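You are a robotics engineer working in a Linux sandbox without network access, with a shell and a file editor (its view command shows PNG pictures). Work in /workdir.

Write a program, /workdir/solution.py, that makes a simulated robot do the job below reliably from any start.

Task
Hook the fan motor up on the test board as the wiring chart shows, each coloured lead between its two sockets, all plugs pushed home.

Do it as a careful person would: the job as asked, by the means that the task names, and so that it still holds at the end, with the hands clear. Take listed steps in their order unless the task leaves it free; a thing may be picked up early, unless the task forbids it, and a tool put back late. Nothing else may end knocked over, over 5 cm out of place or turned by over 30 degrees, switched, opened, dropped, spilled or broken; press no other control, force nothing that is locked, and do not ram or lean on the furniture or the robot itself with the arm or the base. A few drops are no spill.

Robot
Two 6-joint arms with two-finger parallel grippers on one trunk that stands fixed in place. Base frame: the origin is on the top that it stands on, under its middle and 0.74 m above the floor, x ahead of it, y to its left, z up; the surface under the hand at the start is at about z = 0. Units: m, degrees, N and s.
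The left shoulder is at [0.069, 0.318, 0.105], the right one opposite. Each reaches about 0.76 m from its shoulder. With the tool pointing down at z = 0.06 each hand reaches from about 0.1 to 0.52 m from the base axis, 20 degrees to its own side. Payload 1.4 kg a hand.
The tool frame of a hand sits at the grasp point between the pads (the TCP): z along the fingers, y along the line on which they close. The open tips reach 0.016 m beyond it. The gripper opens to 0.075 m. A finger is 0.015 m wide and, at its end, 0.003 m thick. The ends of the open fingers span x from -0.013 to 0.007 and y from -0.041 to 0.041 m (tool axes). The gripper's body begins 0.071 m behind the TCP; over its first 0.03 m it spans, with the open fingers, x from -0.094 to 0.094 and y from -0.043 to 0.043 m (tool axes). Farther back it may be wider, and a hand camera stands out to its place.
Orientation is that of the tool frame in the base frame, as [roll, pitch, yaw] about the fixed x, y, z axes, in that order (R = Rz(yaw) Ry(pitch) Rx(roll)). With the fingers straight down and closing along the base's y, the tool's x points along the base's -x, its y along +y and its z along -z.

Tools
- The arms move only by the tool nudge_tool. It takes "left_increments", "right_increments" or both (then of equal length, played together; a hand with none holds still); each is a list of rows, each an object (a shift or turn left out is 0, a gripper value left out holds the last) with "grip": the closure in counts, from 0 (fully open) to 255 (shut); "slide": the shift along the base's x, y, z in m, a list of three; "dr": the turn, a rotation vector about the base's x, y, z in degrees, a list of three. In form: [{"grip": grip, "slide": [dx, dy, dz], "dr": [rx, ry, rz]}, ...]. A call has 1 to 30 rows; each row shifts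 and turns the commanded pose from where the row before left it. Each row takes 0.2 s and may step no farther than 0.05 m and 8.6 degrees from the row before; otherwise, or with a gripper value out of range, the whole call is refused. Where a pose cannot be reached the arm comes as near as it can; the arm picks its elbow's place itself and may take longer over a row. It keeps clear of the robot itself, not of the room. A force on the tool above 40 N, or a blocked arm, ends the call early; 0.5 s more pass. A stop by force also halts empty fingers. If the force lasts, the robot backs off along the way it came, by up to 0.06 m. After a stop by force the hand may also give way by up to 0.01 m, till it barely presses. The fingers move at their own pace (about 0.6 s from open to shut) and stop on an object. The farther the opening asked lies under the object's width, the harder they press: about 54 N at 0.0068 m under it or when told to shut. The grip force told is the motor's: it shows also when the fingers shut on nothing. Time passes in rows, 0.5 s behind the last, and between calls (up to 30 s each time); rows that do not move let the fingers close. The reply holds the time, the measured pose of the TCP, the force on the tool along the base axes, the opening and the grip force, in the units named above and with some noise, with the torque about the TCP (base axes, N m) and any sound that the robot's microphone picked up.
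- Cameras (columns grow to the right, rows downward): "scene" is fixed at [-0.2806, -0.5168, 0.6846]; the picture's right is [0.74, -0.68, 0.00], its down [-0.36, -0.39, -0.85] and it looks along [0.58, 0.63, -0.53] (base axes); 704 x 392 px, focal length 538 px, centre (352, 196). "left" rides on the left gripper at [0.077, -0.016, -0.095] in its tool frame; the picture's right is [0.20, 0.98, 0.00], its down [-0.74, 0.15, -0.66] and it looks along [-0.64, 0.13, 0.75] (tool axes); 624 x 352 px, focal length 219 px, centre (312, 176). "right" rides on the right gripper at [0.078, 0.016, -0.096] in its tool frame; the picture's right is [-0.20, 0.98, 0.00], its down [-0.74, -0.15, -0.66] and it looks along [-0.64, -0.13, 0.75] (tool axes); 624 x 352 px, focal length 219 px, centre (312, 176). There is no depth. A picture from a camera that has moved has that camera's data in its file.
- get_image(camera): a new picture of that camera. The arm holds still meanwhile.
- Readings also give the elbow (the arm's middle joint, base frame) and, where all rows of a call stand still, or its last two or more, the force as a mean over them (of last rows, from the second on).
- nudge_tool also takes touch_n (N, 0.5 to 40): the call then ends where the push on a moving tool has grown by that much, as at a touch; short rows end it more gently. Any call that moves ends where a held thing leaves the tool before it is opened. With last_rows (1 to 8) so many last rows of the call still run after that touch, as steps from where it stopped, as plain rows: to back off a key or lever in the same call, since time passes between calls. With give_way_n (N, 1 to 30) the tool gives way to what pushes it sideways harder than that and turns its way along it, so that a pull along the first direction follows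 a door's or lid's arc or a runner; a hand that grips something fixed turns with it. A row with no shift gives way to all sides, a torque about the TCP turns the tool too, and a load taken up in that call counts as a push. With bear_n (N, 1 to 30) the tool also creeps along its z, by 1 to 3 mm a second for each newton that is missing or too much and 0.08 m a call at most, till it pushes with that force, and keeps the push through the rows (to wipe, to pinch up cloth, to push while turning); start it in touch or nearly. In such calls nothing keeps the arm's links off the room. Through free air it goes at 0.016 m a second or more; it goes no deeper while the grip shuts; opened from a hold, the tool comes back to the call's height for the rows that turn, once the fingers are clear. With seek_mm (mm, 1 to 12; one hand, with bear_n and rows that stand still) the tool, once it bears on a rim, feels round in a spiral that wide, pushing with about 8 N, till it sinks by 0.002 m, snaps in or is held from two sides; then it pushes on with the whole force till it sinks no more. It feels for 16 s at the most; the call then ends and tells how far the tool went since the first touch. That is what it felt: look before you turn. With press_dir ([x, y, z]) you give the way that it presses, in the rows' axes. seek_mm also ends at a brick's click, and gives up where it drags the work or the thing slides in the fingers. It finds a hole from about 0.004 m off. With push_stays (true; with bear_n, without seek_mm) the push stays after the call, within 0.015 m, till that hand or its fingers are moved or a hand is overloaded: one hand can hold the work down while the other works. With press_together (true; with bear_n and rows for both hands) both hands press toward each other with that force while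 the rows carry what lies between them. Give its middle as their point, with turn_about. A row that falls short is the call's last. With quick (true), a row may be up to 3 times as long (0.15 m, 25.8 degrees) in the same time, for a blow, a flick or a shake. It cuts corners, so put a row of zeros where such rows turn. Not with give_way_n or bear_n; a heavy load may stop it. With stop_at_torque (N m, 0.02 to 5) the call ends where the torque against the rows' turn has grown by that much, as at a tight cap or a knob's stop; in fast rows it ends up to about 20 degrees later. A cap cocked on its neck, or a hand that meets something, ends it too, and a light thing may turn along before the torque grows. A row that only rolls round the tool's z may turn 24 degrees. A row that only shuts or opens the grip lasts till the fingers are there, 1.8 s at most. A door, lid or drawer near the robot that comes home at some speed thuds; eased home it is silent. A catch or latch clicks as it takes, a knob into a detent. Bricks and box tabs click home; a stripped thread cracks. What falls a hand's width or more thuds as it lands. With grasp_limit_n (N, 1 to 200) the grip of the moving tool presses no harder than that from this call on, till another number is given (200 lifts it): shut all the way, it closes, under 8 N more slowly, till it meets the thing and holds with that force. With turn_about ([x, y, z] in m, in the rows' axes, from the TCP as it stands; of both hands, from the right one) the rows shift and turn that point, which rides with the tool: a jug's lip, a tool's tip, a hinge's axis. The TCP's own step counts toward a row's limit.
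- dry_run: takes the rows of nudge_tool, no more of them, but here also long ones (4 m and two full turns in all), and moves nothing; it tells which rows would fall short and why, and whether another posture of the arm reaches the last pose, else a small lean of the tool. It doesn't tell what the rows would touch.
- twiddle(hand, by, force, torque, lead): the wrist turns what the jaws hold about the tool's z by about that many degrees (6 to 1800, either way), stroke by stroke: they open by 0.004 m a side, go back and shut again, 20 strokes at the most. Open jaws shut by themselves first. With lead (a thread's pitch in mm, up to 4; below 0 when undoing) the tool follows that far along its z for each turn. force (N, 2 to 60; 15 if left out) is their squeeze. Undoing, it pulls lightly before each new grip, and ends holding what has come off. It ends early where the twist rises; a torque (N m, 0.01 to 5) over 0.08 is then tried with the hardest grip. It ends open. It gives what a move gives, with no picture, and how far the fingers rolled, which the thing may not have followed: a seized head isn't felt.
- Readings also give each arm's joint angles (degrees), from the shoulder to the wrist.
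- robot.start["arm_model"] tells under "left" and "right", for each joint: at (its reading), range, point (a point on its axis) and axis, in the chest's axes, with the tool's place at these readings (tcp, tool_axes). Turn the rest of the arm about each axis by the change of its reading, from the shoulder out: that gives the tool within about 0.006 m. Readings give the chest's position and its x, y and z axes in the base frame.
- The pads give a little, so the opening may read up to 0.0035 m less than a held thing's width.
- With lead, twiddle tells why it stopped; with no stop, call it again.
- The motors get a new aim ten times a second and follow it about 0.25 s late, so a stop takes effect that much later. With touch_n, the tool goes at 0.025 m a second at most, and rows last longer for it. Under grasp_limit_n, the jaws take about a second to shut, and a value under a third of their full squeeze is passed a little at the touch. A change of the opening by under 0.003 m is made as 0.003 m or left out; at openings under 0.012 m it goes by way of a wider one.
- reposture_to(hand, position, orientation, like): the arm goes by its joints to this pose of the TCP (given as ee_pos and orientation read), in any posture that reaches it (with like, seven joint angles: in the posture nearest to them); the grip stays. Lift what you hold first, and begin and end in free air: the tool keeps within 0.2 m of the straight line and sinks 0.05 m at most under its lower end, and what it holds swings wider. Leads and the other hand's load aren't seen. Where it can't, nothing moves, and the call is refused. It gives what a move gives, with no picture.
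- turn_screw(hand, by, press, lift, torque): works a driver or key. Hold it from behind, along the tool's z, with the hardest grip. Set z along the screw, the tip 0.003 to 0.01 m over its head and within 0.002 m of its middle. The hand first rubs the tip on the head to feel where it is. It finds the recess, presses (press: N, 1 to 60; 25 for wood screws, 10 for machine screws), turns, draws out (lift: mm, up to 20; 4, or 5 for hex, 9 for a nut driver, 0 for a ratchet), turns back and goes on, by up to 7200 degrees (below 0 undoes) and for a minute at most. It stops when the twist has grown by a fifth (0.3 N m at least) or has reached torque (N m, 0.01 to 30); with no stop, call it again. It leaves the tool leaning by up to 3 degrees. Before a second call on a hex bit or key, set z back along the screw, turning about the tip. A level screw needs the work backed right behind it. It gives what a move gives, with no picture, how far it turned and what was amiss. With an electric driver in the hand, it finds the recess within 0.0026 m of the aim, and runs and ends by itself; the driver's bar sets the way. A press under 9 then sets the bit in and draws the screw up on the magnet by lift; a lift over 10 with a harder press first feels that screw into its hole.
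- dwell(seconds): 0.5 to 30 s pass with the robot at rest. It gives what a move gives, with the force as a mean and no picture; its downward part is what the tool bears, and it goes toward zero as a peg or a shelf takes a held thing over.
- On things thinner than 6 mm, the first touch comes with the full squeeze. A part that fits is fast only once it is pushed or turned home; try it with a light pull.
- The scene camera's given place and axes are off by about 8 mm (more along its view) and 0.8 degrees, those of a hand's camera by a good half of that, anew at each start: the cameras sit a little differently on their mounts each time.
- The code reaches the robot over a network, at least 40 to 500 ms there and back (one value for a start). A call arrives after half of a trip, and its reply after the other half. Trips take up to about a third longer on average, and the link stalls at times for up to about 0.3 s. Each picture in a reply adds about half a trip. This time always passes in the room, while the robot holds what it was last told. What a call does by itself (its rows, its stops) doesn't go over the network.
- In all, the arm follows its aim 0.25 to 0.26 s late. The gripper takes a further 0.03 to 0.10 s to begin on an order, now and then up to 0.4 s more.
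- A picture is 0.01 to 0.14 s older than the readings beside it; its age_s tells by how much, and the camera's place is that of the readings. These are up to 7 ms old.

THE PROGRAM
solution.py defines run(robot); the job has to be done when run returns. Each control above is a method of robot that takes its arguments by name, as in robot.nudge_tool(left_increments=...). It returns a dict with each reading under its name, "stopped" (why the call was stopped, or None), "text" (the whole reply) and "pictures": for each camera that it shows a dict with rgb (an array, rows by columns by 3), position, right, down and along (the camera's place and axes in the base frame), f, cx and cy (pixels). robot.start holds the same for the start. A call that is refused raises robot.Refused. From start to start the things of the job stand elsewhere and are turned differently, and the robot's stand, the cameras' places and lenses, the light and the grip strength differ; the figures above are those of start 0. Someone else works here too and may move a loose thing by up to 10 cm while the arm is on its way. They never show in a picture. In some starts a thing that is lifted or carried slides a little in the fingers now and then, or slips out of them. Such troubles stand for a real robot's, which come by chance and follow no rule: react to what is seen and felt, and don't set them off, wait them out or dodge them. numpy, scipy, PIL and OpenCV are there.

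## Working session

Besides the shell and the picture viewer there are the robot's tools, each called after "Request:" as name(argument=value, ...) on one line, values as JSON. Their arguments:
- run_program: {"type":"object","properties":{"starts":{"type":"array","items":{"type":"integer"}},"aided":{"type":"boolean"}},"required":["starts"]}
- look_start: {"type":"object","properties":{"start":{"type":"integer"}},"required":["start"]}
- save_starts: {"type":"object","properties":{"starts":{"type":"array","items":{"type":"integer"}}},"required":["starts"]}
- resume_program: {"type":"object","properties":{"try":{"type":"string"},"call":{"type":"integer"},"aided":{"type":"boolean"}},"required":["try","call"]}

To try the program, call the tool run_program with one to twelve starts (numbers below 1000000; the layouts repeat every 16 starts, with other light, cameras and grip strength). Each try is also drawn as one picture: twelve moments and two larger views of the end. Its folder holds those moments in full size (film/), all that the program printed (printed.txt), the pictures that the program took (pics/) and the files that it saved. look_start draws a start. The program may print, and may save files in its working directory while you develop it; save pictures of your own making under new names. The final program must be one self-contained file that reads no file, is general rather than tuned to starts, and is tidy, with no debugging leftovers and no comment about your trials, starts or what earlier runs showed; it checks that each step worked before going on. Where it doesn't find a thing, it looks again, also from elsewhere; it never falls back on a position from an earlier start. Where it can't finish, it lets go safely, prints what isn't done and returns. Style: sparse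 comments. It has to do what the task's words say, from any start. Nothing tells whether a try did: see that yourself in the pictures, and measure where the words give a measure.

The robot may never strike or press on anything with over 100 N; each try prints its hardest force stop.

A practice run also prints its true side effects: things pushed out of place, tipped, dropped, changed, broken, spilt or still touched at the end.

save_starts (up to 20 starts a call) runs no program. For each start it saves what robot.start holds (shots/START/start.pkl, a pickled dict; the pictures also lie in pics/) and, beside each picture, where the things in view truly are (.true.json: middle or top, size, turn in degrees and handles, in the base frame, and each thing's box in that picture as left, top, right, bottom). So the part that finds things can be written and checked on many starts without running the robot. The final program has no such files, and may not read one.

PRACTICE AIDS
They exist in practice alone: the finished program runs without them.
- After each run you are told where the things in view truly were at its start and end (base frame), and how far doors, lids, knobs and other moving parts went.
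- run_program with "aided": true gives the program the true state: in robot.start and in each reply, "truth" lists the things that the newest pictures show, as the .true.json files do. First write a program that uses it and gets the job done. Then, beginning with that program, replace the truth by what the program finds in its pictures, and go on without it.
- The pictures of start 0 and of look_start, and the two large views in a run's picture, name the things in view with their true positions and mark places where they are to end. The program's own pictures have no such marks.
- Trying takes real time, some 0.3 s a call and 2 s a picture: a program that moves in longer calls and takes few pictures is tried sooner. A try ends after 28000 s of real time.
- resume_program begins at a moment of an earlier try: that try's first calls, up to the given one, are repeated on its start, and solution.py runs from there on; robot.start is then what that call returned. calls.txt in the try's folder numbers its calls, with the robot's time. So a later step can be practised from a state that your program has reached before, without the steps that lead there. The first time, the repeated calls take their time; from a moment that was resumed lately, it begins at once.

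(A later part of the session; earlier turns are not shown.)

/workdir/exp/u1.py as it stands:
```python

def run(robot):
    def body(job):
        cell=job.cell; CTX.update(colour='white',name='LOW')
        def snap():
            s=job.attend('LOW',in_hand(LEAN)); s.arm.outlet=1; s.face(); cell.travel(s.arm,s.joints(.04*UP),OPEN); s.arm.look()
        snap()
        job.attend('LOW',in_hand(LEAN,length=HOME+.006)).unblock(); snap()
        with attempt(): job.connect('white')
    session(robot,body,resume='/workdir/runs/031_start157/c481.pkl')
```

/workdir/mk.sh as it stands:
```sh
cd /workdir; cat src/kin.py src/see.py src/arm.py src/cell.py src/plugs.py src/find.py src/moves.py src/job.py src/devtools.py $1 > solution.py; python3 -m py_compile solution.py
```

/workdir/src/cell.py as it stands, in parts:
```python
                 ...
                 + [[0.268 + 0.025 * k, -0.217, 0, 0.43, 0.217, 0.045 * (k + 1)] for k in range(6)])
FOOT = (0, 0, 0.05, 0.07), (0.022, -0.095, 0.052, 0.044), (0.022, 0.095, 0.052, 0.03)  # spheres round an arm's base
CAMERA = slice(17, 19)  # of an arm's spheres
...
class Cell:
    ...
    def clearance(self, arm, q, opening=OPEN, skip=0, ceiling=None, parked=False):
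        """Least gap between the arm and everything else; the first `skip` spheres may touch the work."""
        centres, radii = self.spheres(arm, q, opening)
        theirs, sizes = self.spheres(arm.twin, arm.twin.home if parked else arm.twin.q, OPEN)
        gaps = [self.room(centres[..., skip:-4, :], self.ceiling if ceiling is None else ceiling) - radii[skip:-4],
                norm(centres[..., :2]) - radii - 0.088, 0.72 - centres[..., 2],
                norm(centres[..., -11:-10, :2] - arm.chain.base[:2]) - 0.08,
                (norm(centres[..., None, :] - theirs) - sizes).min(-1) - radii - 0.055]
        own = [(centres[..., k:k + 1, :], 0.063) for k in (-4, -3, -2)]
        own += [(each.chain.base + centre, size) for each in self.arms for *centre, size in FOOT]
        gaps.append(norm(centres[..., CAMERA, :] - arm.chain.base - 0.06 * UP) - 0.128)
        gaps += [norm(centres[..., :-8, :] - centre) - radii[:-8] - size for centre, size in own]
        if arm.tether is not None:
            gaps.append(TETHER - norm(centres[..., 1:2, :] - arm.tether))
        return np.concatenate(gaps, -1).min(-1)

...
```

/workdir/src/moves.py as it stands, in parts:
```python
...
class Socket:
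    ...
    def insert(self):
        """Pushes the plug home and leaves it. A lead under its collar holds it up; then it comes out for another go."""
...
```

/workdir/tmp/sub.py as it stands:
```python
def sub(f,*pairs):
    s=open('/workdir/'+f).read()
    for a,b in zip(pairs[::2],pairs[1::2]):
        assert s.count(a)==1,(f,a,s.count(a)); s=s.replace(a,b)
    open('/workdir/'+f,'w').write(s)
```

```bash
cd /workdir && cat src/job.py
```

```text
DETOUR = 4.0  # the cost of laying a plug down and taking it anew
HOPELESS = 9.0
PATIENCE = 4500  # seconds, after which nothing new is begun
TURN_RISK = (-69, -63, -45, 0, 57, 63, 75, 81, 87), (9, 2.8, 1.7, 0, 0, 0.7, 1.5, 3, 9)  # by the plug's angle in the hand


class Job:
    def __init__(self, robot):
        self.cell, self.finder, self.sense = Cell(robot), None, 1
        self.hints, self.felt = {colour: [] for colour in WIRING}, set()
        self.detour, self.flops = DETOUR, []  # flops: hands and ways round that failed with the plug in work

    def prepare(self):
        cell = self.cell
        cell.locate_board()
        for arm in cell.arms:
            persist(cell.calibrate, arm)
        self.finder, self.sense = Finder(cell), 1 if cell.board[1] > -0.03 else -1

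    def order(self):
        """The leads along the board toward the nearer arm; one that stays in its row makes a big loop and comes last."""
        def rank(colour):
            a, b = (SOCKETS[name] for name in WIRING[colour])
            return a[0] == b[0], self.sense * a[1]

        return sorted(WIRING, key=rank)

    def vacant(self, colour):
        names = [name for name in WIRING[colour] if name not in self.cell.seated]
        return sorted(names, key=lambda name: (SOCKETS[name][0], self.sense * SOCKETS[name][1]))

    def anchor(self, colour):
        """Where the lead leaves its seated plug, if it has one."""
        return next((self.cell.socket(name) + 0.04 * UP for name in WIRING[colour] if name in self.cell.seated), None)

    def crowding(self, spots):
        """A cost for laying a plug near the loose leads."""
        others = [other for kind in self.finder.known for other in self.finder.trusted(kind)]
        return sum(np.exp(-(norm(spots[:, None] - other.at(np.c_[[0.01, 0.04, 0.08, 0.12, 0.16]])).min(1) / 0.045) ** 2)
                   for other in others)

    def onward(self, arm, outlet, names):
        """The best socket for a plug in this hand, and what it costs to bring the plug home there."""
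        cell, options = self.cell, []
        for k, name in enumerate(names):
            cost = np.array([heading_costs(cell, arm, in_hand(LEAN + outlet * rest), name) for rest in (0.08, 0.25)])
            if len(names) == 1:
                cost += 0.3 * (pinch_costs(cell, name, outlet, cell.socket(MATES[name])) + slack_costs(cell, name, outlet))
            options.append((cost.min(1).mean() + 1.5 * k + 0.5 * self.flops.count((arm, outlet)) ** 2, name))
        return min(options)

    def rest(self, arm, names, start):
        """For both ways round in this hand, the cost of turning a plug upright and bringing it home, and its socket."""
        cost, name = zip(*(self.onward(arm, outlet, names) for outlet in (-1, 1)))
        anchor = self.cell.socket(MATES[names[0]]) if len(names) == 1 else None
        return [c + best_wall(self.cell, arm, in_hand(a), start, anchor)[0] for c, a in zip(cost, (-0.9, 1.1))], name

    def plan(self, plug, names, arms):
        """The best way to take a plug: cost, arm, joints, angle, opening, and its socket (None: move it only)."""
        cell, options = self.cell, []
        others = [other for kind in self.finder.known for other in self.finder.trusted(kind)
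                  if not other.near(plug) and other.near(plug, 0.06)]
        for arm in arms:
            cost, q, angle, opening = grips(cell, arm, plug, others)
            if not np.isfinite(cost).any():
                continue
            rest, name = self.rest(arm, names, plug.tip)
            onward = np.where(angle < 0, *rest) + np.interp(np.degrees(angle), *TURN_RISK)
            cost = cost + np.minimum(onward, self.detour + 0.3 * abs(abs(angle) - 1.1))
            k = cell.shaken(cost + 0.1 * np.nan_to_num(abs(q - arm.q).max(1))).argmin()
            options.append((cost[k], arm, q[k], angle[k], opening[k], name[int(angle[k] > 0)] if onward[k] < self.detour else None))
        return min(options, key=lambda option: option[0], default=(np.inf,))

    def fetch(self, colour):
        """Finds a loose plug of this colour and takes it; returns the arm and the socket to go to."""
        cell, finder, names = self.cell, self.finder, self.vacant(colour)
        plugs = (finder.trusted(colour) or finder.search(colour, self.hints[colour], self.anchor(colour)))[:len(names)]
        finder.known[colour] = []
        if not plugs:
            raise Stranded(f"no loose {colour} plug in sight")
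        self.hints[colour] = [plug.at(HOLD) for plug in plugs]
        plug, way = min(((plug, self.plan(plug, names, cell.arms)) for plug in plugs), key=lambda option: option[1][0])
        for k in range(4):
            if way[0] == np.inf or len(names) == 1 and way[0] > self.detour + 3:
                finder.duds.append(plug)
                raise Stranded(f"no way to take the {colour} plug")
            arm, aim = way[1:3]
            hover = inspection(cell, arm, aim)
            cell.travel(arm, hover, OPEN, None if k == 0 or abs(hover - arm.q).max() > 0.6 else 0, [hover])
            if k == 3:
                break
            finder.look(arm)
            fresh, finder.known[colour] = finder.trusted(colour, min(0.42, finder.trust(plug) - 0.1)), []
            if not fresh:
                raise Setback(f"the {colour} plug is not where it was")
            plug = min(fresh, key=lambda new: norm(new.at(HOLD) - plug.at(HOLD)))
            plugs = [plug, *(other for other in fresh + plugs if not other.near(plug, 0.02))][:len(names)]
            self.hints[colour], finder.known[colour] = [other.at(HOLD) for other in plugs], plugs
            way = self.plan(plug, names, [arm] if k else cell.arms)
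            finder.known[colour] = []
            if way[0] < self.detour + 3 and way[1] is arm and abs(way[2] - aim).max() < 0.35:
                break
        try:
            take(cell, *way[1:5])
        except Setback:
            finder.duds.append(plug)
            raise
        arm.tether = self.anchor(colour)
        self.hints[colour] = self.hints[colour][1:]
        return arm, way[5] if arm.opening > 0.0112 else None

    def prospects(self, names, scatter, twist):
        """Spots on the table and ways to point, with the cost of bringing a plug from about there to a socket."""
        cell, turn = self.cell, np.radians(np.arange(0, 360, 20))
        spot, axis = np.broadcast_arrays(cell.place(plane_grid(-0.3, 0.26, -0.5, 0.51, RADIUS, 0.025))[:, :, None], level(turn))
        anchor = cell.socket(MATES[names[0]]) if len(names) == 1 else None
        free = (np.minimum(cell.off_plate(spot - 0.025 * axis), cell.off_plate(spot + HOLD * axis)) > 0.015) & (spot[..., 0] > 0.02)
        if anchor is not None:
            free &= norm(spot - anchor) < 0.35
        least = np.full(free.sum(), HOPELESS)
        for arm in cell.arms:
            held, tether, arm.held, arm.tether = arm.held, arm.tether, None, None
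            rest = self.rest(arm, names, cell.socket(names[0]))[0]
            for degrees in (57, 69, 81, -51, -75):
                onward = min(rest[degrees > 0] + np.interp(degrees, *TURN_RISK), DETOUR + 1.5)
                k = np.flatnonzero(least > onward + 0.2)
                R = tool_axes(bearing(-degrees * axis[free][k]), math.radians(degrees - math.copysign(90, degrees)))
                p = spot[free][k] - R @ GRIP
                cost = strain(cell, arm, arm.joints(p, R), 0.035) + scrape(cell, p + 0.002 * UP, R, 0.035)
                cost[arm.chain.slack(arm.joints(p + HOVER * UP, R)) < 0.04] = np.inf
                least[k] = np.minimum(least[k], cost + onward)
            arm.held, arm.tether = held, tether
        cost = np.full(free.shape, HOPELESS)
        cost[free] = least
        cost = gaussian_filter(cost, (scatter / 0.025, scatter / 0.025, twist / turn[1]), mode=("nearest", "nearest", "wrap"))
        return spot[free], axis[free], cost[free] + 1.5 * self.crowding(spot[free])

    def put_down(self, colour, arm):
        """Lays the held plug on a free part of the table from where it can be taken to its socket."""
        cell, held, angle = self.cell, arm.held, angle_of(arm.held)
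        side = arm.outlet if abs(angle) < 0.6 else math.copysign(1, angle)
        lean = np.clip(angle - side * math.pi / 2, -0.55, 0.65)
        rise = max(HOLD * math.cos(angle - lean), 0.003)
        spot, axis, cost = self.prospects(self.vacant(colour), 0.012 + rise, 0.4)
        R = tool_axes(bearing(-side * axis), lean)
        p = spot + rise * UP - R @ held.at(HOLD)
        q = arm.joints(p, R)
        trail = unit((spot - (arm.pose()[0] if arm.tether is None else arm.tether)) * [1, 1, 0])
        cost += strain(cell, arm, q, RELEASE) + scrape(cell, p, R, RELEASE)
        cost += (1 + 40 * arm.snags) * norm((spot - arm.pose()[0] - 0.08 * arm.snags * unit(arm.force))[:, :2])
        cost = cell.shaken(cost + 0.5 * (1 - (trail * axis).sum(1)) ** 2)
        if cost.min() < np.inf:
            carry(cell, arm, q[cost.argmin()])
        self.hints[colour].append(arm.where(held.at(HOLD)))
        let_go(cell, arm)

    def lay_out(self, colour, arm, name):
        """Lifts the whole lead, and lays its loose end on open table within reach of the socket."""
        cell, socket, held = self.cell, self.cell.socket(name), arm.held
        spot, axis, cost = self.prospects([MATES[name]], 0.02, 0.5)
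        bend = spot - 0.07 * axis
        span = norm((bend[:, None] - socket - OUTLET * arm.outlet * level(HEADINGS))[..., :2])
        costs = heading_costs(cell, arm, held, name) + pinch_costs(cell, name, arm.outlet, bend)
        costs += (np.maximum(span - 0.125, 0) / 0.035) ** 2
        cost = cell.shaken(cost + costs.min(1) + 0.5 * (1 - (unit(spot - socket) * axis).sum(1)) ** 2)
        cost[abs(norm(spot + 0.03 * axis - arm.chain.base) - 0.37) > 0.15] = np.inf
        R = tool_axes(HEADINGS[costs.argmin(1)], angle_of(held))
        final = arm.joints(socket + 0.028 * UP - R @ held.tip, R)
        start, best = np.mean([arm.pose()[0], *self.hints[colour][:1]], 0), (np.inf,)
        for _ in range(20):
            k = cost.argmin()
            if cost[k] + 0.5 >= best[0]:
                break
            effort, legs = hoist_legs(cell, arm, start, spot[k], axis[k], final[k])
            best = min(best, (cost[k] + 0.5 * effort, spot[k], legs), key=lambda option: option[0])
            cost[norm(spot - spot[k]) + 0.03 * norm(axis - axis[k]) < 0.04] = np.inf
        if best[0] < np.inf:
            self.hints[colour] = [best[1]]
            hoist(cell, arm, best[2])

    def bring_along(self, colour, arm, wall):
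        """A loose lead that would be dragged across the wiring on the way to a wall is lifted over it."""
        cell, ends = self.cell, [arm.pose()[0], *self.hints[colour][:1]]
        if arm.tether is None and cell.seated and cell.local(ends[-1])[1] * wall[1] < -0.01:
            side = math.copysign(1, wall[1])
            spot, axis = cell.place([0.03, 0.3 * side, RADIUS]), level(cell.board[2] + side * math.pi / 2)
            effort, legs = hoist_legs(cell, arm, np.mean(ends, 0), spot, axis, pivot_path(cell, arm, arm.held, wall)[0])
            if effort < np.inf:
                self.hints[colour] = [spot]
                hoist(cell, arm, legs)

    def mate(self, colour, name):
        """Where the lead of the plug for this socket runs to."""
        if MATES[name] in self.cell.seated:
            return self.cell.socket(MATES[name])
        return self.hints[colour][0] if self.hints[colour] else np.zeros(3)

    def plug_in(self, colour, arm, name):
        """Takes a held, upright plug to its socket and pushes it home."""
        arm.tether, self.felt = self.anchor(colour), set()
        if arm.tether is None:
            with attempt():
                self.lay_out(colour, arm, name)
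        Socket(self.cell, arm, name, arm.held, self.mate(colour, name)).insert()

    def connect(self, colour):
        """Brings one loose plug of this lead into a socket."""
        cell = self.cell
        arm, name = self.fetch(colour)
        if name is not None:
            cost, wall = best_wall(cell, arm, arm.held, arm.pose()[0], arm.tether)
            if cost < np.inf:
                self.bring_along(colour, arm, wall)
                self.flops.append((arm, arm.outlet))
                pivot(cell, arm, wall)
                self.plug_in(colour, arm, name)
                return self.flops.clear()
        self.detour += 1.5
        self.put_down(colour, arm)

    def attend(self, name, held):
        """Chooses the hand that is best placed for a socket."""
        cell = self.cell
        arm = min(cell.arms, key=lambda arm: cell.shaken(heading_costs(cell, arm, held, name).min()))
        return Socket(cell, arm, name, held, self.mate(COLOURS[name], name))

    def take_seated(self, name):
        """Takes hold of the plug that stands in a socket; if the fingers find none, the socket counts as empty."""
        cell, state = self.cell, self.cell.seated[name]
        cell.mark(name, None)
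        try:
            socket = self.attend(name, in_hand(LEAN))
            socket.grasp()
            state = "suspect"
            return socket
        except Misgrip as misgrip:
            state = state if misgrip.width > 0.008 else None
            raise
        finally:
            cell.mark(name, state)

    def reseat(self, socket):
        """Pulls a plug and puts it in again; a loose mate that was hard to find or take is brought into the open."""
        colour = COLOURS[socket.name]
        socket.pull()
        self.hints[colour] = []
        self.plug_in(colour, socket.arm, self.onward(socket.arm, 1, self.vacant(colour))[1])

    def mend(self, name):
        """Pushes a doubtful plug home; if that does not do, it goes in anew."""
        suspect, socket = self.cell.seated[name] == "suspect", self.take_seated(name)
        with attempt():
            socket.shove(12, 0.1)
        if socket.leave(suspect and not socket.arm.snapped):
            self.felt.add(name)
        else:
            self.reseat(socket)

    def recover(self, colour):
        """Empties and frees both hands."""
        for arm in self.cell.arms:
            if arm.snags > (arm.held is not None):
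                self.cell.untangle(arm)
            elif arm.held is not None and is_plug(arm.opening):
                self.put_down(colour, arm)
            elif arm.held is not None:
                self.hints[colour].append(arm.where(arm.held.at(HOLD)))
                let_go(self.cell, arm)

    def undone(self, names=SOCKETS):
        return [name for name in names if self.cell.seated.get(name) != "home"]

    def late(self):
        return max(arm.time for arm in self.cell.arms) > PATIENCE

    def wire(self, colour):
        """Works at one lead until both its plugs are home, or the tries run out."""
        cell, misses = self.cell, 0
        cell.doubt, self.detour, self.flops, self.finder.duds = 0.0, DETOUR, [], []
        self.finder.known.setdefault(colour, [])
        for _ in range(20):
            vacant = self.vacant(colour)
            doubtful = [name for name in self.undone(WIRING[colour]) if name not in vacant]
            if self.late() or not vacant + doubtful:
                break
            try:
                self.recover(colour)
                if misses >= 3 and len(vacant) == 1:
                    misses = 0
                    self.reseat(self.take_seated(MATES[vacant[0]]))
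                elif doubtful and not (vacant and misses == 2):
                    self.mend(doubtful[misses % len(doubtful)])
                else:
                    self.connect(colour)
                    misses = misses if self.vacant(colour) == vacant else 0
            except TROUBLES as setback:
                print(setback)
                misses += 3 if isinstance(setback, Stranded) else 1
                cell.doubt = min(cell.doubt + 0.15, 0.6)
        with attempt():
            persist(self.recover, colour)
        for arm in cell.arms:
            if arm.held is not None:
                with attempt():
                    let_go(cell, arm)
        if not self.vacant(colour):
            del self.finder.known[colour]

    def review(self):
        """Marks the plugs that show above their seats, and those that do not show and have not been felt."""
        for name, (lift, weight) in survey(self.cell).items():
            if weight > 0.3 and (lift > 0.0011 or name not in self.cell.seated):
                self.cell.mark(name, "suspect")
            elif weight < 0.5 and name not in self.felt and self.cell.seated.get(name) == "home":
                self.cell.mark(name, "unchecked")

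    def work(self):
        for _ in range(8):
            for colour in self.order():
                self.wire(colour)
            with attempt():
                self.review()
                self.withdraw()
                if self.late() or not self.undone():
                    return

    def withdraw(self):
        for arm in self.cell.arms:
            if arm.snags:
                self.cell.untangle(arm)
            self.cell.park(arm)


def run(robot):
    job = Job(robot)
    with attempt():
        job.prepare()
        job.work()
    if job.cell.board is not None:
        with attempt():
            persist(job.withdraw)
    for name in job.undone():
        print(f"not done: the {COLOURS[name]} plug", "may not be home in" if name in job.cell.seated else "is not in", f"socket {name}")
    if not job.undone():
        print("all seven leads are plugged in")
```

```bash
cd /workdir && cat src/devtools.py && cat tmp/kk.sh && cat src/find.py && diff <(cat src/kin.py src/see.py src/arm.py src/cell.py src/plugs.py src/find.py src/moves.py src/job.py src/devtools.py exp/u1.py) solution.py | head; ls runs | tail -15; ls runs/031_start157 | head -30; df -h /workdir | tail -1
```

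```text
import pickle, os, time, sys, copy, traceback
np.set_printoptions(precision=4, suppress=True, linewidth=200)
cv2.setNumThreads(1)
def TR(az,lean,tilt=0): return tool_axes(math.radians(az),math.radians(lean),math.radians(tilt))
class Rec:
    def __init__(s,robot,base=0): s.r=robot; s.start=robot.start; s.Refused=robot.Refused; s.log=[('start',None,robot.start)]; s.last=robot.start; s.base=base
    def __getattr__(s,name):
        if name.startswith('__'): raise AttributeError(name)
        def f(**kw):
            out=getattr(s.r,name)(**kw); o=dict(out); o['pictures']={k:{a:b for a,b in p.items() if a!='rgb'} for k,p in out.get('pictures',{}).items()}; s.log.append((name,kw,o))
            if 'left_ee_pos' in out: s.last=out
            return out
        return f
LINES=[]; VIEWS={}; CTX={}; EVENTS=[]
def callno(): return len(CTX['rec'].log)-1+CTX['rec'].base
def say(*a): LINES.append(' '.join(str(x) for x in a))
def mm(v): return np.round(np.asarray(v)*1000,1)
def who(n=2): return '/'.join(f.name for f in traceback.extract_stack()[-n-3:-n] if f.name not in('wrapped','run','wire'))
def event(kind,**kw): EVENTS.append(dict(kw,kind=kind,call=callno(),t=CTX['rec'].last['time_s'],colour=CTX.get('colour'),name=CTX.get('name')))
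View.__getstate__=lambda s:{k:x for k,x in s.__dict__.items() if k not in('rgb','log')}
_look=Arm.look
def look(self):
    v=_look(self)
    if 'rec' in CTX:
        cell=CTX['job'].cell; o=self.twin; v.call=callno()
        VIEWS[v.call]=dict(v.__getstate__(),side=self.side,who=who(),held=self.held and (self.held.tip.copy(),self.held.axis.copy()),colour=CTX.get('colour'),name=CTX.get('name'),boxes=cell.boxes,other=(o.q,o.opening))
        say(f'#{v.call} look {self.side[0]} {who()}')
    return v
Arm.look=look
_run=Arm.run
def arm_run(self,path,*a,**kw):
    try: _run(self,path,*a,**kw)
    finally:
        if 'rec' in CTX: rep(self,who()+f' n{len(path)}')
Arm.run=arm_run
def rep(arm,tag=''):
    p,R=arm.pose(); g,G=arm.pose(arm.want); out=arm.robot.last; cell=CTX['job'].cell
    extra=[l for l in out['text'].split('\n') if not any(l.startswith(k) for k in ('time_s','left_','right_','chest','left joints allow','right joints allow'))]
    ins=CTX.get('ins'); tip=f' tip{mm(ins.tip())}' if ins and arm.held is not None else ''
    say(f"#{callno()} {out['time_s']} {arm.side[0]} {tag} p{np.round(cell.local(p)*1000).astype(int)} e{mm(p-g)} r{np.round(np.degrees(rotvec(R@G.T)),1)} F{arm.force} op {arm.opening}{tip}",extra or '')
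def spy(owner,name,before=None,after=None):
    f=owner[name] if isinstance(owner,dict) else getattr(owner,name)
    def wrapped(*a,**kw):
        if 'rec' not in CTX: return f(*a,**kw)
        if before: before(*a,**kw)
        try: out=f(*a,**kw)
        except TROUBLES as e:
            if not hasattr(e,'told'): e.told=1; say('SETBACK',name,e if isinstance(e,Setback) else traceback.format_exc()); event('setback',where=name,why=str(e) if isinstance(e,Setback) else 'ERROR '+str(e))
            raise
        if after: after(out,*a,**kw)
        return out
    owner.__setitem__(name,wrapped) if isinstance(owner,dict) else setattr(owner,name,wrapped)
def pl(p): cell=CTX['job'].cell; return f"{np.round(cell.local(p.at(HOLD))*1000).astype(int)} yaw {np.degrees(bearing(p.axis)):.0f} pitch {np.degrees(np.arcsin(p.axis[2])):.0f} s{p.score:.2f}"
def _connect(job,colour): CTX.update(colour=colour,name=None,ins=None); checkpoint(job,f'c{callno()}'); say('=====',colour,job.vacant(colour),'cpu %.0f'%time.process_time()); event('connect'); finish(CTX['rec'],False)
spy(Job,'connect',_connect)
spy(Job,'fetch',None,lambda out,job,c:(CTX.update(name=out[1]),event('fetched',side=out[0].side,angle=angle_of(out[0].held))))
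spy(Job,'put_down',lambda *a:(CTX.update(ins=None),event('put_down')))
spy(globals(),'hoist',lambda *a:(event('hoist'),CTX.update(hoisted=a[2])))
def _laid(o,job,c,arm,name):
    L=[l for l in CTX['legs'] if l[0] is CTX.get('hoisted')]
    if not L: return event('note',text='NOLAY')
    _,spot,axis=L[0]; t='lay%s%.0f'%(np.round(job.cell.local(spot)[:2]*1000).astype(int),np.degrees(bearing(axis))); say('   ',t); event('note',text=t,spot=spot,axis=axis)
spy(Job,'lay_out',lambda job,c,arm,name:CTX.update(name=name,ins=None,legs=[]),_laid)
spy(globals(),'hoist_legs',None,lambda o,cell,arm,start,spot,axis,then:CTX.setdefault('legs',[]).append((o[1],spot,axis)))
spy(Job,'recover')
spy(Cell,'untangle',lambda *a:event('note',text='UNTANGLE'))
spy(Job,'reseat',lambda *a:event('note',text='FREE'))
spy(Socket,'pull',lambda s:(CTX.update(ins=s),event('note',text='pull')))
spy(Socket,'clear',lambda s,w:event('note',text='SWEEP'))
spy(Socket,'grasp',lambda s:CTX.update(ins=s))
def _plan(w,job,plug,names,arms):
    if 'prospect' not in who(3): say('   plan',pl(plug),'->','none' if len(w)==1 else f'{w[1].side} cost {w[0]:.2f} phi {np.degrees(w[3]):.0f} open {w[4]} to {w[5]}'); CTX['plug']=plug
spy(Job,'plan',None,_plan)
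spy(Finder,'look',None,lambda sc,f,arm:say('   known',CTX['colour'],[pl(p) for p in f.known[CTX['colour']][:4]]))
spy(globals(),'take',lambda cell,arm,*a:event('take',plug=pl(CTX['plug'])))
spy(globals(),'pivot',lambda cell,arm,wall:(CTX.update(ins=None),say('   wall',wall),event('pivot',wall=wall,var=0,angle=angle_of(arm.held))))
spy(globals(),'gauge',None,lambda o,cell,arm,wall,flat:(say('   GAUGE T',mm(o.tip),'phi %.1f'%np.degrees(angle_of(o))),event('gauge',tip=o.tip.copy(),angle=angle_of(o),wall=wall,side=arm.side)))
spy(Socket,'face',None,lambda o,s:(say('   FACE %.0f'%np.degrees(s.tried[-1]),'outlet',s.arm.outlet,'mate at %.0f'%np.degrees(bearing(s.mate-s.place))),event('note',text='h%.0f/%.0f'%(np.degrees(s.tried[-1]),np.degrees(bearing(s.mate-s.place))))))
spy(Socket,'approach',lambda s:CTX.update(ins=s),lambda o,s:say('   T',mm(s.arm.held.tip),'phi %.1f'%np.degrees(angle_of(s.arm.held)),'socket corr',mm(s.place-s.cell.place(SOCKETS[CTX['name']]))))
spy(Socket,'wiggle',None,lambda o,s,spot:event('wiggle',tip=s.tip()))
spy(Socket,'enter',None,lambda o,s:event('entered',T=(s.place+s.tip()[2]*UP-s.arm.pose()[0])@s.arm.pose()[1],guess=s.arm.held.tip.copy(),ok=o))
spy(Socket,'land',None,lambda o,s,spot:event('land',spot=spot,tip=s.tip()))
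def _seated(o,s,limit):
    p,R=s.arm.pose(); T=(s.place-HOME*UP-p)@R; ax=-UP@R
    say('   SEATED T',mm(T),'phi %.1f side %.1f'%(np.degrees(np.arctan2(ax[0],ax[2])),np.degrees(ax[1]))); event('seated',T=T,axis=ax,side=s.arm.side,guess=s.arm.held.tip.copy(),snap=s.arm.snapped)
spy(Socket,'seat',None,_seated)
def finish(rec,full=True):
    open('say.txt','w').write('\n'.join(LINES)+'\n')
    if full: pickle.dump(rec.log,open('log.pkl','wb')); pickle.dump(VIEWS,open('views.pkl','wb')); pickle.dump(EVENTS,open('events.pkl','wb'))
class _P(pickle.Pickler):
    def persistent_id(s,o):
        if isinstance(o,Rec) or type(o).__name__ in('Fake','Sim'): return 'robot'
        if isinstance(o,type) and globals().get(o.__name__) is o and o.__module__ not in ('builtins',) and not o.__module__.startswith(('scipy','numpy')): return o.__name__
def checkpoint(job,name):
    with open(name+'.pkl','wb') as f: _P(f).dump(job)
def restore(robot,f):
    class U(pickle.Unpickler):
        def persistent_load(s,k): return robot if k=='robot' else globals()[k]
    return U(open(f,'rb')).load()
def session(robot,body,resume=None):
    rec=Rec(robot,int(resume.split('/c')[-1][:-4]) if resume else 0); job=restore(rec,resume) if resume else Job(rec); CTX.update(rec=rec,job=job)
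    import builtins; globals()['print']=lambda *a:say('PRINT',*a)
    try: body(job)
    except Exception: say(traceback.format_exc()); builtins.print('CRASH',traceback.format_exc()[-300:])
    finally:
        checkpoint(job,f'c{callno()}'); finish(rec); builtins.print('undone',job.undone(),'setbacks',sum(e['kind']=='setback' for e in EVENTS),'cpu %.0f'%time.process_time())
spy(Elevation,'lift',None,lambda o,e:(say('   LIFT',CTX['ins'].name,'%.1f w%.2f'%(1000*o[0],o[1])),event('opened',socket=CTX['ins'].name,lift=o[0],weight=o[1]),event('note',text='[%.1f/%.1f]'%(1000*o[0],o[1]))) if 'leave' in who(3) else None)
spy(globals(),'survey',lambda cell:(checkpoint(CTX['job'],f'c{callno()}'),event('review')),lambda o,cell:(say('   SURVEY',{n:(round(1000*l,1),round(w,1)) for n,(l,w) in o.items()}),event('reviewed',result=o)))
spy(Job,'take_seated',lambda job,name:(CTX.update(colour=COLOURS[name],name=name,ins=None),checkpoint(job,f'c{callno()}'),say('===== TAKE',name),event('regrip',state=job.cell.seated[name])))
spy(globals(),'wedge',lambda *a:event('note',text='WEDGE'))
spy(Socket,'leave',lambda s,*a:CTX.update(ins=s))
spy(Socket,'shove'); spy(Job,'mend'); spy(Job,'withdraw')
_Job,_main=Job,run
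def full(robot):
    def body(job):
        globals()['Job']=lambda robot:(globals().__setitem__('Job',_Job),job)[1]
        _main(job.cell.robot)
    session(robot,body)
export OMP_NUM_THREADS=1; cd /workdir; (timeout 570 python3 tmp/k3.py $1 > tmp/o1.txt 2>&1 &  timeout 570 python3 tmp/k3.py $2 > tmp/o2.txt 2>&1; wait); cat tmp/o1.txt tmp/o2.txt | sed -E 's/ p0\.[01]//g; s/ +/ /g; s/\[ /[/g' | cut -c1-200


class Finder:
    """Keeps track of the loose plugs, and searches for them."""

    def __init__(self, cell):
        self.cell, self.known, self.duds = cell, {colour: [] for colour in PLASTICS}, []
        grid = cell.place(plane_grid(-0.33, 0.42, -0.58, 0.59, RADIUS, 0.025)).reshape(-1, 3)
        for height in (0.012, DECK):
            grid[cell.room(grid) < 0, 2] = height + RADIUS
        self.grid = grid[(cell.room(grid) > 0) & (grid[:, 0] > 0)]

    def trust(self, plug):
        """A plug's score, less what speaks against it: the print on the board, or a grip that found nothing."""
        on_board = self.cell.off_plate(plug.at(HOLD)) == 0
        return plug.score - 0.2 * on_board - 0.12 * sum(plug.near(dud) for dud in self.duds)

    def trusted(self, colour, least=0.5):
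        return sorted((plug for plug in self.known[colour] if self.trust(plug) > least), key=self.trust)[::-1]

    def look(self, arm):
        scene = Scene(self.cell, arm, arm.look())
        for colour, old in self.known.items():
            found = find_plugs(scene, colour)
            self.known[colour] = found + [plug for plug in old if not scene.covers(plug.at(np.c_[[PIN, 0.05]])).all()
                                          and not any(plug.near(new, 0.02) for new in found)]
        return scene

    def search(self, colour, hints, anchor):
        """Looks where a plug is most likely, then farther afield, until one shows."""
        cell, local = self.cell, self.cell.local(self.grid)
        outside = norm(np.maximum(abs(local[:, :2] - [0.1, 0]) - [0.155, 0.2], 0))
        weight = np.where(outside > 0, np.exp(-outside / 0.1), 0.2) * (0.02 if hints else 1)
        weight = weight + sum(np.exp(-norm(self.grid - hint) / 0.04) for hint in hints)
        if anchor is not None:
            weight = weight * (norm(self.grid - anchor) < TETHER + 0.12)
        self.known[colour] = []
        outlooks = [cell.outlooks(arm, [-0.25, -0.5, 0.07], [0.3, 0.5, 0.22], self.grid, 0.95, 0.035) for arm in cell.arms]
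        for k in range(12 if anchor is None else 4):
            options = []
            for arm, (q, seen, rays) in zip(cell.arms, outlooks):
                worth = (seen * np.clip((RANGE - norm(rays)) / 0.15, 0, 1)) @ weight / weight.sum()
                worth *= np.exp(-0.25 * abs(q - arm.q).max(1))
                options.append((worth.max(), arm, q[worth.argmax()]))
            _, arm, q = max(options, key=lambda option: option[0])
            cell.travel(arm, q, OPEN, then=[q])
            scene = self.look(arm)
            if self.trusted(colour, 0.55 - 0.025 * k):
                return self.trusted(colour, 0.55 - 0.025 * k)
            weight = weight * np.where(scene.covers(self.grid), 0.1, 0.9)
            weight = weight + sum(0.05 * weight.sum() * np.exp(-norm(self.grid - plug.at(HOLD)) / 0.015)
                                  for plug in self.trusted(colour, 0.35) if plug.score > 0.35)
        return []


def survey(cell):
    """Looks at the standing plugs from side after side: how far each is above its seat, and how clearly that showed."""
    sockets, lifts = cell.place(SOCKET_XYZ), np.arange(-0.0015, 0.013, 0.0001)
    outlooks = [cell.outlooks(arm, [-0.14, -0.3, 0.06], [0.22, 0.3, 0.18], sockets, 1.25, 0.02, 1.0) for arm in cell.arms]
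    arms = [arm for arm, outlook in zip(cell.arms, outlooks) for _ in outlook[0]]
    q, seen, rays = (np.concatenate(part) for part in zip(*outlooks))
    slope = -rays[..., 2] / norm(rays[..., :2])
    worth = seen * (slope < 2) * np.minimum(0.2 * norm(rays[..., :2]) / norm(rays) ** 2, 1) ** 2
    standing = np.array([name in cell.seated for name in SOCKETS])
    for other in sockets[standing]:
        apart, turn = norm(sockets - other), wrap(bearing(rays) - bearing(sockets - other))
        worth *= 1 - 0.9 * ((apart > 0) & (apart * abs(turn) < 0.012) & (apart * slope < 0.045))
    votes = np.zeros((len(sockets), len(lifts)))
    for _ in range(20):
        need = np.maximum(1.2 - votes.max(1), 0) * standing
        if need.max() < 0.3:
            break
        ease = np.exp([-0.1 * abs(posture - arm.q).max() for arm, posture in zip(arms, q)])
        k = np.argmax(worth @ need ** 2 * ease)
        worth = worth * (1 - 0.85 * (worth[k] > 0.5 * worth) * np.exp(-(norm(unit(rays) - unit(rays[k])) / 0.3) ** 2))
        cell.travel(arms[k], q[k], OPEN, then=[q[k]])
        scene = Scene(cell, arms[k], arms[k].look())
        for row, name in zip(votes, SOCKETS):
            lift, weight = Elevation(scene, name).lift()
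            row += weight * np.exp(-((lifts - lift) / 0.0012) ** 2)
    return dict(zip(SOCKETS, zip(lifts[votes.argmax(1)], votes.max(1))))
030_start146
030_start147
030_start148
031_start149
031_start150
031_start151
031_start152
031_start155
031_start156
031_start157
031_start158
031_start159
031_start160
031_start161
031_start177
c1008.pkl
c1033.pkl
c1050.pkl
c1064.pkl
c1082.pkl
c1106.pkl
c1225.pkl
c1242.pkl
c1258.pkl
c126.pkl
c1271.pkl
c1289.pkl
c1337.pkl
c1381.pkl
c1409.pkl
c1423.pkl
c1485.pkl
c1523.pkl
c1532.pkl
c1543.pkl
c1568.pkl
c1693.pkl
c179.pkl
c1803.pkl
c1814.pkl
c1849.pkl
c1903.pkl
c209.pkl
c239.pkl
c269.pkl
/dev/vda        252G  4.8G   77G   6% /
```

```bash
cd /workdir && cat src/plugs.py
```

```text
# Mean and spread of lightness, log red/green and log green/blue, measured against the table top.
PLASTICS = {"blue": [[-0.43, -0.58, -0.86], [0.35, 0.12, 0.14]], "brown": [[-0.71, 0.27, 0.1], [0.3, 0.045, 0.08]],
            "white": [[0.3, -0.14, -0.24], [0.3, 0.035, 0.06]], "yellow": [[-0.22, 0.03, 1.1], [0.35, 0.06, 0.25]],
            "red": [[-0.67, 0.98, -0.15], [0.35, 0.2, 0.09]], "black": [[-1.15, -0.12, -0.23], [0.3, 0.04, 0.08]],
            "purple": [[-0.38, 0.29, -0.98], [0.35, 0.08, 0.17]]}
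SURFACES = np.array([[[0, 0, 0], [0.35, 0.035, 0.07]], [[-0.66, 0.07, 0.01], [0.45, 0.04, 0.09]],
                     [[0.29, -0.11, -0.16], [0.3, 0.03, 0.05]], [[0.14, -0.15, -0.26], [0.3, 0.03, 0.05]],
                     [[0.11, -0.04, 0.28], [0.35, 0.03, 0.08]], [[0.04, -0.28, -0.34], [0.35, 0.04, 0.06]]])
TONE = np.array([[1 / 3, 1, 0], [1 / 3, -1, 1], [1 / 3, 0, -1]], np.float32)
CONTRAST = {"black": 0.87, "brown": 0.97}  # shadows blur the outline of dark plugs
RADIUS, PIN, HOLD = 0.0065, 0.017, 0.033
RANGE = 0.35
# Points of a plug's outline: distance from the tip, from the axis, outward normal along and across, and weight.
OUTLINE = np.array([[s, side * t, ns, side * nt, w] for side in (-1, 1) for s, t, ns, nt, w in
                    [(s, 0.0063, 0, 1, 1) for s in (0.02, 0.025, 0.03, 0.035, 0.04)]
                    + [(PIN, 0.0037, -1, 0, 1), (PIN, 0.005, -0.9, 0.3, 1), (0.0445, 0.005, 0.4, 0.9, 1),
                       (0.049, 0.0035, 0.15, 1, 1), (0.054, 0.0029, 0.1, 1, 0.8), (0.06, 0.0018, 0, 1, 0.6),
                       (0.066, 0.0018, 0, 1, 0.4)]])


class Plug:
    """A plug's place: the tip of its pin, and the way that it points."""

    def __init__(self, tip, axis, score=0.0):
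        self.tip, self.axis, self.score = tip, axis, score

    def at(self, distance):
        return self.tip - distance * self.axis

    def near(self, other, gap=0.012):
        return norm(self.at(HOLD) - other.at(HOLD)) < gap


def climb(score, start, spread, rng, rounds=8):
    """Cross-entropy search for the best score near `start`."""
    mean, cov = np.array(start, float), np.diag(np.square(spread))
    for _ in range(rounds):
        x = rng.multivariate_normal(mean, cov, 160, method="cholesky")
        elite = x[np.argsort(-score(x))[:20]]
        mean, cov = elite.mean(0), 0.25 * cov + 0.9 * np.cov(elite.T)
    return mean, float(score(mean[None])[0])


class Scene:
    """A hand camera's picture, sorted by colour with the help of what is known to stand in it."""

    def __init__(self, cell, arm, view):
        self.cell, self.view, self.shares = cell, view, {}
        h, w = view.rgb.shape[:2]
        rays = view.ray(np.stack(np.meshgrid(np.arange(2, w, 4), np.arange(2, h, 4)), -1))
        boxes = np.r_[[[-0.03 - cell.board[0], -0.6, -1, 0.43, 0.6, 0]], cell.boxes].reshape(-1, 2, 3)
        t = (boxes - cell.local(view.position)) / (rays @ rot([0, 0, cell.board[2]]) + 1e-9)[..., None, None, :]
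        near = t.min(-2).max(-1)
        near = np.where((near > 0) & (near < t.max(-2).min(-1)), near, 9.0)
        self.depth, surface = near.min(-1), np.where(near.min(-1) < 9, near.argmin(-1), len(boxes))
        self.hidden = cv2.resize((surface >= len(SURFACES)).astype(np.uint8), (w, h), interpolation=cv2.INTER_NEAREST)
        self.hide_robot(arm)
        tone, known = view.log @ TONE, self.hidden[2::4, 2::4] == 0
        light = tone[2::4, 2::4][known] - SURFACES[surface[known], 0]
        self.light = np.median(light if len(light) > 50 else tone.reshape(-1, 3), 0).astype(np.float32)
        self.tone = tone - self.light

    def hide_robot(self, arm):
        view, w = self.view, self.view.opening / 2
        finger = np.array([[x, w + y, z] for y0, y1, z, xs in ((-0.0005, 0.0035, 0.016, (0.007, -0.007)),
                                                               (-0.0005, 0.032, -0.066, (0.008, -0.094)))
                           for x in xs for y in (y0, y1)] + [[0.008, w + 0.029, -0.048]])
        palm = np.array([[x, y, z] for x in (-0.094, 0.008) for y in (-0.05, 0.05) for z in (-0.066, -0.09)])
        p, R = view.tool
        for part in (finger, finger * [1, -1, 1], palm):
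            cv2.fillConvexPoly(self.hidden, cv2.convexHull(view.project(p + part @ R.T).astype(np.int32)), 1)
        centres, radii = self.cell.spheres(arm.twin, arm.twin.q, arm.twin.opening)
        feet = [a.chain.base + [0, y, 0] for a in self.cell.arms for y in (-0.065, 0, 0.065)] + [np.zeros(3)]
        self.hide(np.r_[centres, feet], np.r_[radii + 0.015, [0.05] * 7])

    def hide(self, centres, radii):
        ball = unit(np.random.default_rng(0).normal(size=(40, 3)))
        for centre, radius in zip(centres, radii):
            if (centre - self.view.position) @ self.view.axes[:, 2] > radius + 0.01:
                outline = cv2.convexHull(self.view.project(centre + radius * ball).astype(np.int32))
                cv2.fillConvexPoly(self.hidden, outline, 1)

    @cached_property
    def odds(self):
        kinds, tone = {**PLASTICS, **{k: SURFACES[k] for k in (0, 1, 4, 5)}}, blur(self.tone, 0.6)
        odds = {k: (1 + np.square((tone - mean) / spread).sum(-1) / 5) ** -4 / spread.prod()
                for k, (mean, spread) in zip(kinds, np.array(list(kinds.values()), np.float32))}
        total = sum(odds.values())
        return {k: odds[k] / total for k in PLASTICS}

    @cached_property
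    def edges(self):
        """The structure tensor at twice the picture's size, scaled so that all clear edges count alike."""
        rgb = cv2.resize(np.exp(self.view.log / 2), None, fx=2, fy=2, interpolation=cv2.INTER_CUBIC)
        dv, du = np.gradient(blur(rgb, 1.0), axis=(0, 1))
        tensor = np.dstack([(du * du).sum(2), (du * dv).sum(2), (dv * dv).sum(2)])
        return tensor / (cv2.dilate(tensor[..., 0] + tensor[..., 2], np.ones((9, 9))) + 0.02)[..., None]

    def share(self, colour):
        """For each pixel, how much of it shows this plastic."""
        if colour not in self.shares:
            rgb = self.view.rgb.astype(np.float32)
            sure = cv2.morphologyEx((self.odds[colour] > 0.5).astype(np.float32), cv2.MORPH_OPEN, np.ones((3, 3)))
            own, ground = (blur(rgb * mask[..., None], 4) / (blur(mask, 4)[..., None] + 1e-4)
                           for mask in (sure, 1 - cv2.dilate(sure, np.ones((5, 5)))))
            mix = ((rgb - ground) * (own - ground)).sum(-1) / (np.square(own - ground).sum(-1) + 200)
            stray = np.square(rgb - ground - mix[..., None] * (own - ground)).sum(-1) / (np.square(rgb).sum(-1) + 3000)
            mix = np.clip(2 * mix - 0.5, 0, 1) * np.minimum(100 * blur(sure, 4), 1) * np.exp(-stray / 0.006)
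            self.shares[colour] = blur(np.maximum(mix, self.odds[colour]), 0.7)
        return self.shares[colour]

    def masked(self, colour):
        image = np.where(self.hidden, np.float32(np.nan), self.share(colour))
        image[[0, -1]] = image[:, [0, -1]] = np.nan
        return image

    def match(self, image, tip, axis, rough):
        """How well colours and edges show plugs at these places, from 0 to about 1."""
        ray = tip - 0.03 * axis - self.view.position
        side = unit(np.cross(axis, ray))
        back = np.cross(side, unit(ray))
        s, t, ns, nt, weight = OUTLINE.T
        bulge = abs((unit(ray) * axis).sum(-1, keepdims=True)) * np.sqrt(RADIUS ** 2 - t ** 2) * (ns < 0)
        edge = tip[:, None] - s[:, None] * axis[:, None] + t[:, None] * side[:, None] - bulge[..., None] * back[:, None]
        width = (1.8 if rough else 1) * np.maximum(1.3 * norm(ray) / self.view.f, 0.0014)[:, None, None]
        step = width * (ns[:, None] * back[:, None] + nt[:, None] * side[:, None])
        inner, outer = self.view.sample(image, edge - step), self.view.sample(image, edge + step)
        fill = np.average(np.nan_to_num(inner - outer), 1, weight)
        if rough:
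            return fill
        u, v = np.moveaxis(unit(self.view.project(edge + step) - self.view.project(edge)), -1, 0)
        sharp = (self.view.sample(self.edges, edge) * vector(u * u, 2 * u * v, v * v)).sum(-1) * np.isfinite(inner + outer)
        return 0.45 * fill + 0.7 * np.average(sharp, 1, weight) * np.clip(fill / 0.25, 0, 1)

    def covers(self, points):
        """Whether the picture would show a plug there."""
        ray = points - self.view.position
        free = 1 - cv2.dilate(self.hidden, np.ones((15, 15), np.uint8))
        return (self.view.shows(points, 12) & (norm(ray) < RANGE - 0.03) & (-unit(ray)[:, 2] > 0.4)
                & (self.view.sample(free, points[None])[0] > 0))

    def spots(self, colour):
        """Places where this plastic shows as a patch as wide as a plug."""
        solid = ((self.share(colour) > 0.4) & (self.hidden == 0)).astype(np.uint8)
        depth = cv2.resize(self.depth, solid.shape[::-1], interpolation=cv2.INTER_NEAREST)
        pixels = blur(cv2.distanceTransform(solid, cv2.DIST_L2, 5), 1.0)
        width, found = pixels * depth / self.view.f, []
        peaks = (pixels == cv2.dilate(pixels, np.ones((9, 9)))) & (pixels > 2) & (width > 0.0035) & (width < 0.016)
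        for v, u in sorted(np.argwhere(peaks), key=lambda at: abs(width[tuple(at)] - RADIUS)):
            ray = self.view.ray([u + 0.5, v + 0.5])
            spot = self.view.position + ray * (depth[v, u] - RADIUS / max(-ray[2], 0.3))
            if -unit(ray)[2] > 0.35 and norm(spot - self.view.position) < RANGE and all(norm(spot - other) > 0.012 for other in found):
                found.append(spot)
        return found[:10]


def fit_plug(scene, colour, spot):
    """The plug that best explains the picture near this place; one that rests on something is preferred."""
    cell, image = scene.cell, scene.masked(colour)

    def shape(x):
        axis = np.cos(x[:, 4:]) * level(x[:, 3]) + np.sin(x[:, 4:]) * UP
        return x[:, :3] + 0.03 * axis, axis

    def score(x, rough=False):
        tip, axis = shape(x)
        gap = (cell.room(tip[:, None] - [[0], [PIN], [0.043]] * axis[:, None]) - [0.002, RADIUS, RADIUS]).min(1)
        return scene.match(image, tip, axis, rough) - 0.03 * (np.log1p((gap / 0.0015) ** 2) + np.log1p((x[:, 4] / 0.07) ** 2))

    yaw, along, across = (a.ravel() for a in np.meshgrid(np.arange(24) * math.pi / 12, np.arange(-3, 4), [-1, 0, 1]))
    seeds = np.c_[spot + 0.004 * along[:, None] * level(yaw) + 0.003 * across[:, None] * level(yaw + 1.57), yaw, 0 * yaw]
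    rough = score(seeds, rough=True)
    seeds = seeds[[rough.argmax(), np.argmax(rough - (np.cos(yaw - yaw[rough.argmax()]) > -0.5))]]
    x, best = max((climb(score, seed, [0.003, 0.003, 0.002, 0.15, 0.08], cell.rng) for seed in seeds), key=lambda r: r[1])
    return Plug(*(part[0] for part in shape(x[None])), best / CONTRAST.get(colour, 1))


def find_plugs(scene, colour):
    found = []
    for plug in sorted((fit_plug(scene, colour, spot) for spot in scene.spots(colour)), key=lambda plug: -plug.score):
        if plug.score > 0.35 and not any(plug.near(other, 0.01) for other in found):
            found.append(plug)
    return found


class Elevation:
    """A picture of a socket, redrawn on the upright plane through it that faces the camera; lengths in mm."""

    ACROSS, UPWARD, LIFTS = np.arange(-10, 11), np.arange(-14, 15), np.arange(-6, 53)  # shifts, in quarter mm

    def __init__(self, scene, name):
        self.scene, self.colour, self.place = scene, COLOURS[name], scene.cell.socket(name)
        self.ray = scene.view.position - self.place
        z, y = np.mgrid[-96:210, -56:57, :1][:2] / 4000
        self.grid = self.place + y * unit(np.cross(UP, self.ray)) + z * UP

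    def slope(self, height):
        return (self.ray[2] - height / 1000) / norm(self.ray[:2])

    def arc(self, radius, height, span):
        turn = np.linspace(0.06, span, 12)
        return np.c_[radius * np.sin(turn), height - radius * self.slope(height) * np.cos(turn)]

    def shoulder(self):
        z, rings = np.arange(25, 35, 0.7), np.arange(20, 39.5, 0.1)
        radii = np.interp(rings, [25.5, 31.2, 39.5], [6.3, 3.7, 2.6])
        return np.c_[np.sqrt((radii ** 2 - ((z[:, None] - rings) / max(self.slope(28), 0.1)) ** 2).max(1)), z]

    def across(self, image, half, shifts):
        """The outward gradients along a line and its mirror image, for all shifts; clear edges count alike."""
        slopes = np.stack(np.gradient(image, axis=(1, 0)), -1)
        slopes /= (cv2.dilate(norm(norm(slopes)), np.ones((9, 9))) + 0.4)[..., None, None]
        points, normals = (np.r_[a, a * [-1, 1]] for a in (half, unit(np.gradient(half, axis=0)[:, ::-1] * [1, -1])))
        col, row = (np.round(4 * points).astype(int) + [56, 96]).T[..., None, None]
        return np.einsum("pzyck,pk->pzyc", slopes[(row + shifts[:, None]).clip(0, len(image) - 1), col + self.ACROSS], normals)

    def lift(self):
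        """How far the plug stands above its seat, in m, and how clearly that shows, from 0 to 1."""
        view, shifts = self.scene.view, self.LIFTS[:, None] + self.UPWARD
        if not (view.shows(self.place, 10) and norm(self.ray) < 0.32 and 0.25 < self.slope(0) < 2.2):
            return 0.0, 0.0
        grey = np.exp((self.scene.light + PLASTICS["black"][0]) * [0, 1, 1] @ np.linalg.inv(TONE))
        rgb, barrel = blur(view.sample(np.exp(view.log), self.grid) / grey, 1.5), np.s_[100:190, 40:72]
        tint, heights = np.median(rgb[barrel], (0, 1)), np.unique(shifts)
        rim = (np.maximum(self.across(rgb, self.arc(8.4, 0, 1.4), self.UPWARD).sum(-1) / math.sqrt(3), 0) ** 3).mean(0)
        body = cv2.dilate((norm(self.across(rgb, self.shoulder(), heights)) ** 3).mean(0), np.ones((1, 3)))
        if self.colour != "black":
            plastic = np.maximum(rgb @ unit(tint - (self.colour != "white") * tint.mean()), 0)[..., None]
            body = 0.3 * body + 0.7 * (np.maximum(-self.across(plastic, self.arc(6.3, 0.7, 1.2), heights), 0) ** 3).mean((0, 3))
        body = body[shifts - heights[0]]
        fit = rim + body - 0.002 * (self.UPWARD[:, None] ** 2 + self.ACROSS ** 2)
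        best = np.unravel_index(fit.argmax(), fit.shape)
        signs = [rim[best[1:]] - 0.3, body[best] - 0.25, view.sample(self.scene.odds[self.colour], self.grid)[barrel].mean()]
        detail = norm(view.project(self.place + 0.001 * UP) - view.project(self.place))
        return self.LIFTS[best[0]] / 4000, np.clip(np.divide(signs, 0.3), 0, 1).prod() * min(detail, 1) ** 2
```

```bash
cd /workdir && cat tmp/sub.py && python3 - <<'E'
import sys; sys.path.insert(0,'tmp')
from sub import sub
sub('src/cell.py',"own += [(each.chain.base + centre, size) for each in self.arms for *centre, size in FOOT]",
"own += [(each.chain.base + [x, side * y, z], r) for each, side in zip(self.arms, (1, -1)) for x, y, z, r in FOOT]",
"# spheres round an arm's base","# spheres round the left base")
E
sh tmp/kk.sh "1 5 7" "11 12" | cut -c1-160 | head -70; sh mk.sh exp/u1.py
```

```text
def sub(f,*pairs):
    s=open('/workdir/'+f).read()
    for a,b in zip(pairs[::2],pairs[1::2]):
        assert s.count(a)==1,(f,a,s.count(a)); s=s.replace(a,b)
    open('/workdir/'+f,'w').write(s)
== 1 [0.25 0.17 0. ] [[-90, -20, 80, 45], [-10, -20, 80, 45]]
 pur r57 w0 lay[8 -35]-80 B h0 r57 w1 AUX h0 p2.4 
 bla l69 w6 lay[-10 -32]-140 A h-68 l57 w7 RUN h-82 
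 red l57 w10 lay[5 -27]-120 3 h-60 l63 w7 HI h-98 
 yel r57 w0 lay[-10 -5]-140 2 h120 p0.2 l-87 PUT[7 -27] l57 w6 MID h-98 
 whi l63 w6 lay[13 28]80 1 h45 l63 w11 LOW h-98 
 blu r-63 PUT[8 -30] l57 w4 lay[-5 35]140 N h60 l57 LOW w7 COM h75 
 bro l57 w6 lay[3 30]120 IN h53 l57 w10 L h-60 
 t 750 calls 261 cpu 57
== 5 [0.24 0.23 0. ] [[0, -35, 95, 45], [10, -20, 80, 45]]
 pur r-45 w2 lay[-2 -32]-140 B h142 l57 w7 AUX h-82 
 bla l75 w11 lay[-2 -32]-140 A h-68 l57 w7 RUN h-82 
 red l57 w10 lay[0 -27]-140 3 h-75 l63 w7 HI h-98 
 yel r-63 PUT[15 -28] l57 w0 lay[3 -27]-120 2 h-75 l-51 w2 MID h60 
 whi l57 w6 lay[-5 28]140 1 h53 l75 LOW w11 LOW LOW h-90 
 blu r-99 PUT[5 -28] l57 w4 lay[-12 33]160 N h75 l57 w7 COM h82 
 bro l63 w6 lay[3 30]120 IN h53 l57 LOW w10 LOW L h-53 
 t 703 calls 252 cpu 53
== 7 [0.31 -0.08 0. ] [[-30, -35, 95, 45], [-70, -20, 80, 45]]
 blu r57 w0 lay[-5 28]-160 N h60 l57 w7 COM h22 p1.8 
 whi l57 w6 lay[-15 -5]-120 1 h-90 r63 w0 LOW h98 p0.8 
 yel r57 w0 lay[-17 0]180 2 h105 r63 w0 MID h105 p0.6 
 red l57 w6 lay[-15 -2]140 3 h-112 p0.2 r75 w0 HI h105 p0.6 
 bla l-63 PUT[-13 -7] r57 w4 lay[-7 -35]-120 A h-38 r57 w7 RUN h105 p1.0 
 pur r57 w5 lay[-2 -37]-120 B h-53 r57 w7 AUX h-68 p0.5 
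 bro l57 w6 lay[3 35]80 L h30 l57 w6 IN h30 
 t 700 calls 241 cpu 60
== 11 [0.3 0.02 0. ] [[-40, -35, 95, 45], [-40, -35, 95, 45]]
 pur r57 w0 lay[5 -35]-80 B h-7 r57 w1 AUX h-45 p1.2 
 bla l57 w6 lay[-15 -15]-140 A h-98 l75 w7 RUN h-82 
 red l57 w6 lay[-15 -12]-120 3 h-82 r63 w0 HI h105 p0.6 
 yel r57 w0 lay[-17 10]160 2 h75 l63 w6 MID h-98 
 whi l57 w6 lay[-15 -12]-120 1 h-68 r63 w0 LOW h82 p1.3 
 blu r63 PUT[-20 10] l57 w6 lay[-2 35]120 N h30 l57 w7 COM h53 p0.8 
 bro l57 w6 lay[8 30]80 IN h45 l63 w6 L h-68 
 t 668 calls 233 cpu 60
== 12 [0.31 0.23 0. ] [[-100, -20, 80, 45], [10, -35, 95, 45]]
 pur r51 w0 lay[0 -35]-120 B h-15 l57 w7 AUX h-82 
 bla l75 w11 lay[3 -27]0 A h-60 l57 w7 RUN h-82 
 red l57 w10 lay[0 -30]-120 3 h-30 l75 w7 HI h-90 
 yel r-63 PUT[20 -27] l-45 w3 lay[-15 -12]-140 2 h30 l75 w6 MID h-90 
 whi l99 PUT[-18 27] l57 w10 lay[-10 25]140 1 h60 l75 w10 LOW h-90 
 blu l75 w4 lay[-15 30]160 N h68 l57 w7 COM h75 
 bro l75 w6 lay[-12 28]140 IN h60 l63 w10 L h-60 
 t 686 calls 251 cpu 60
```

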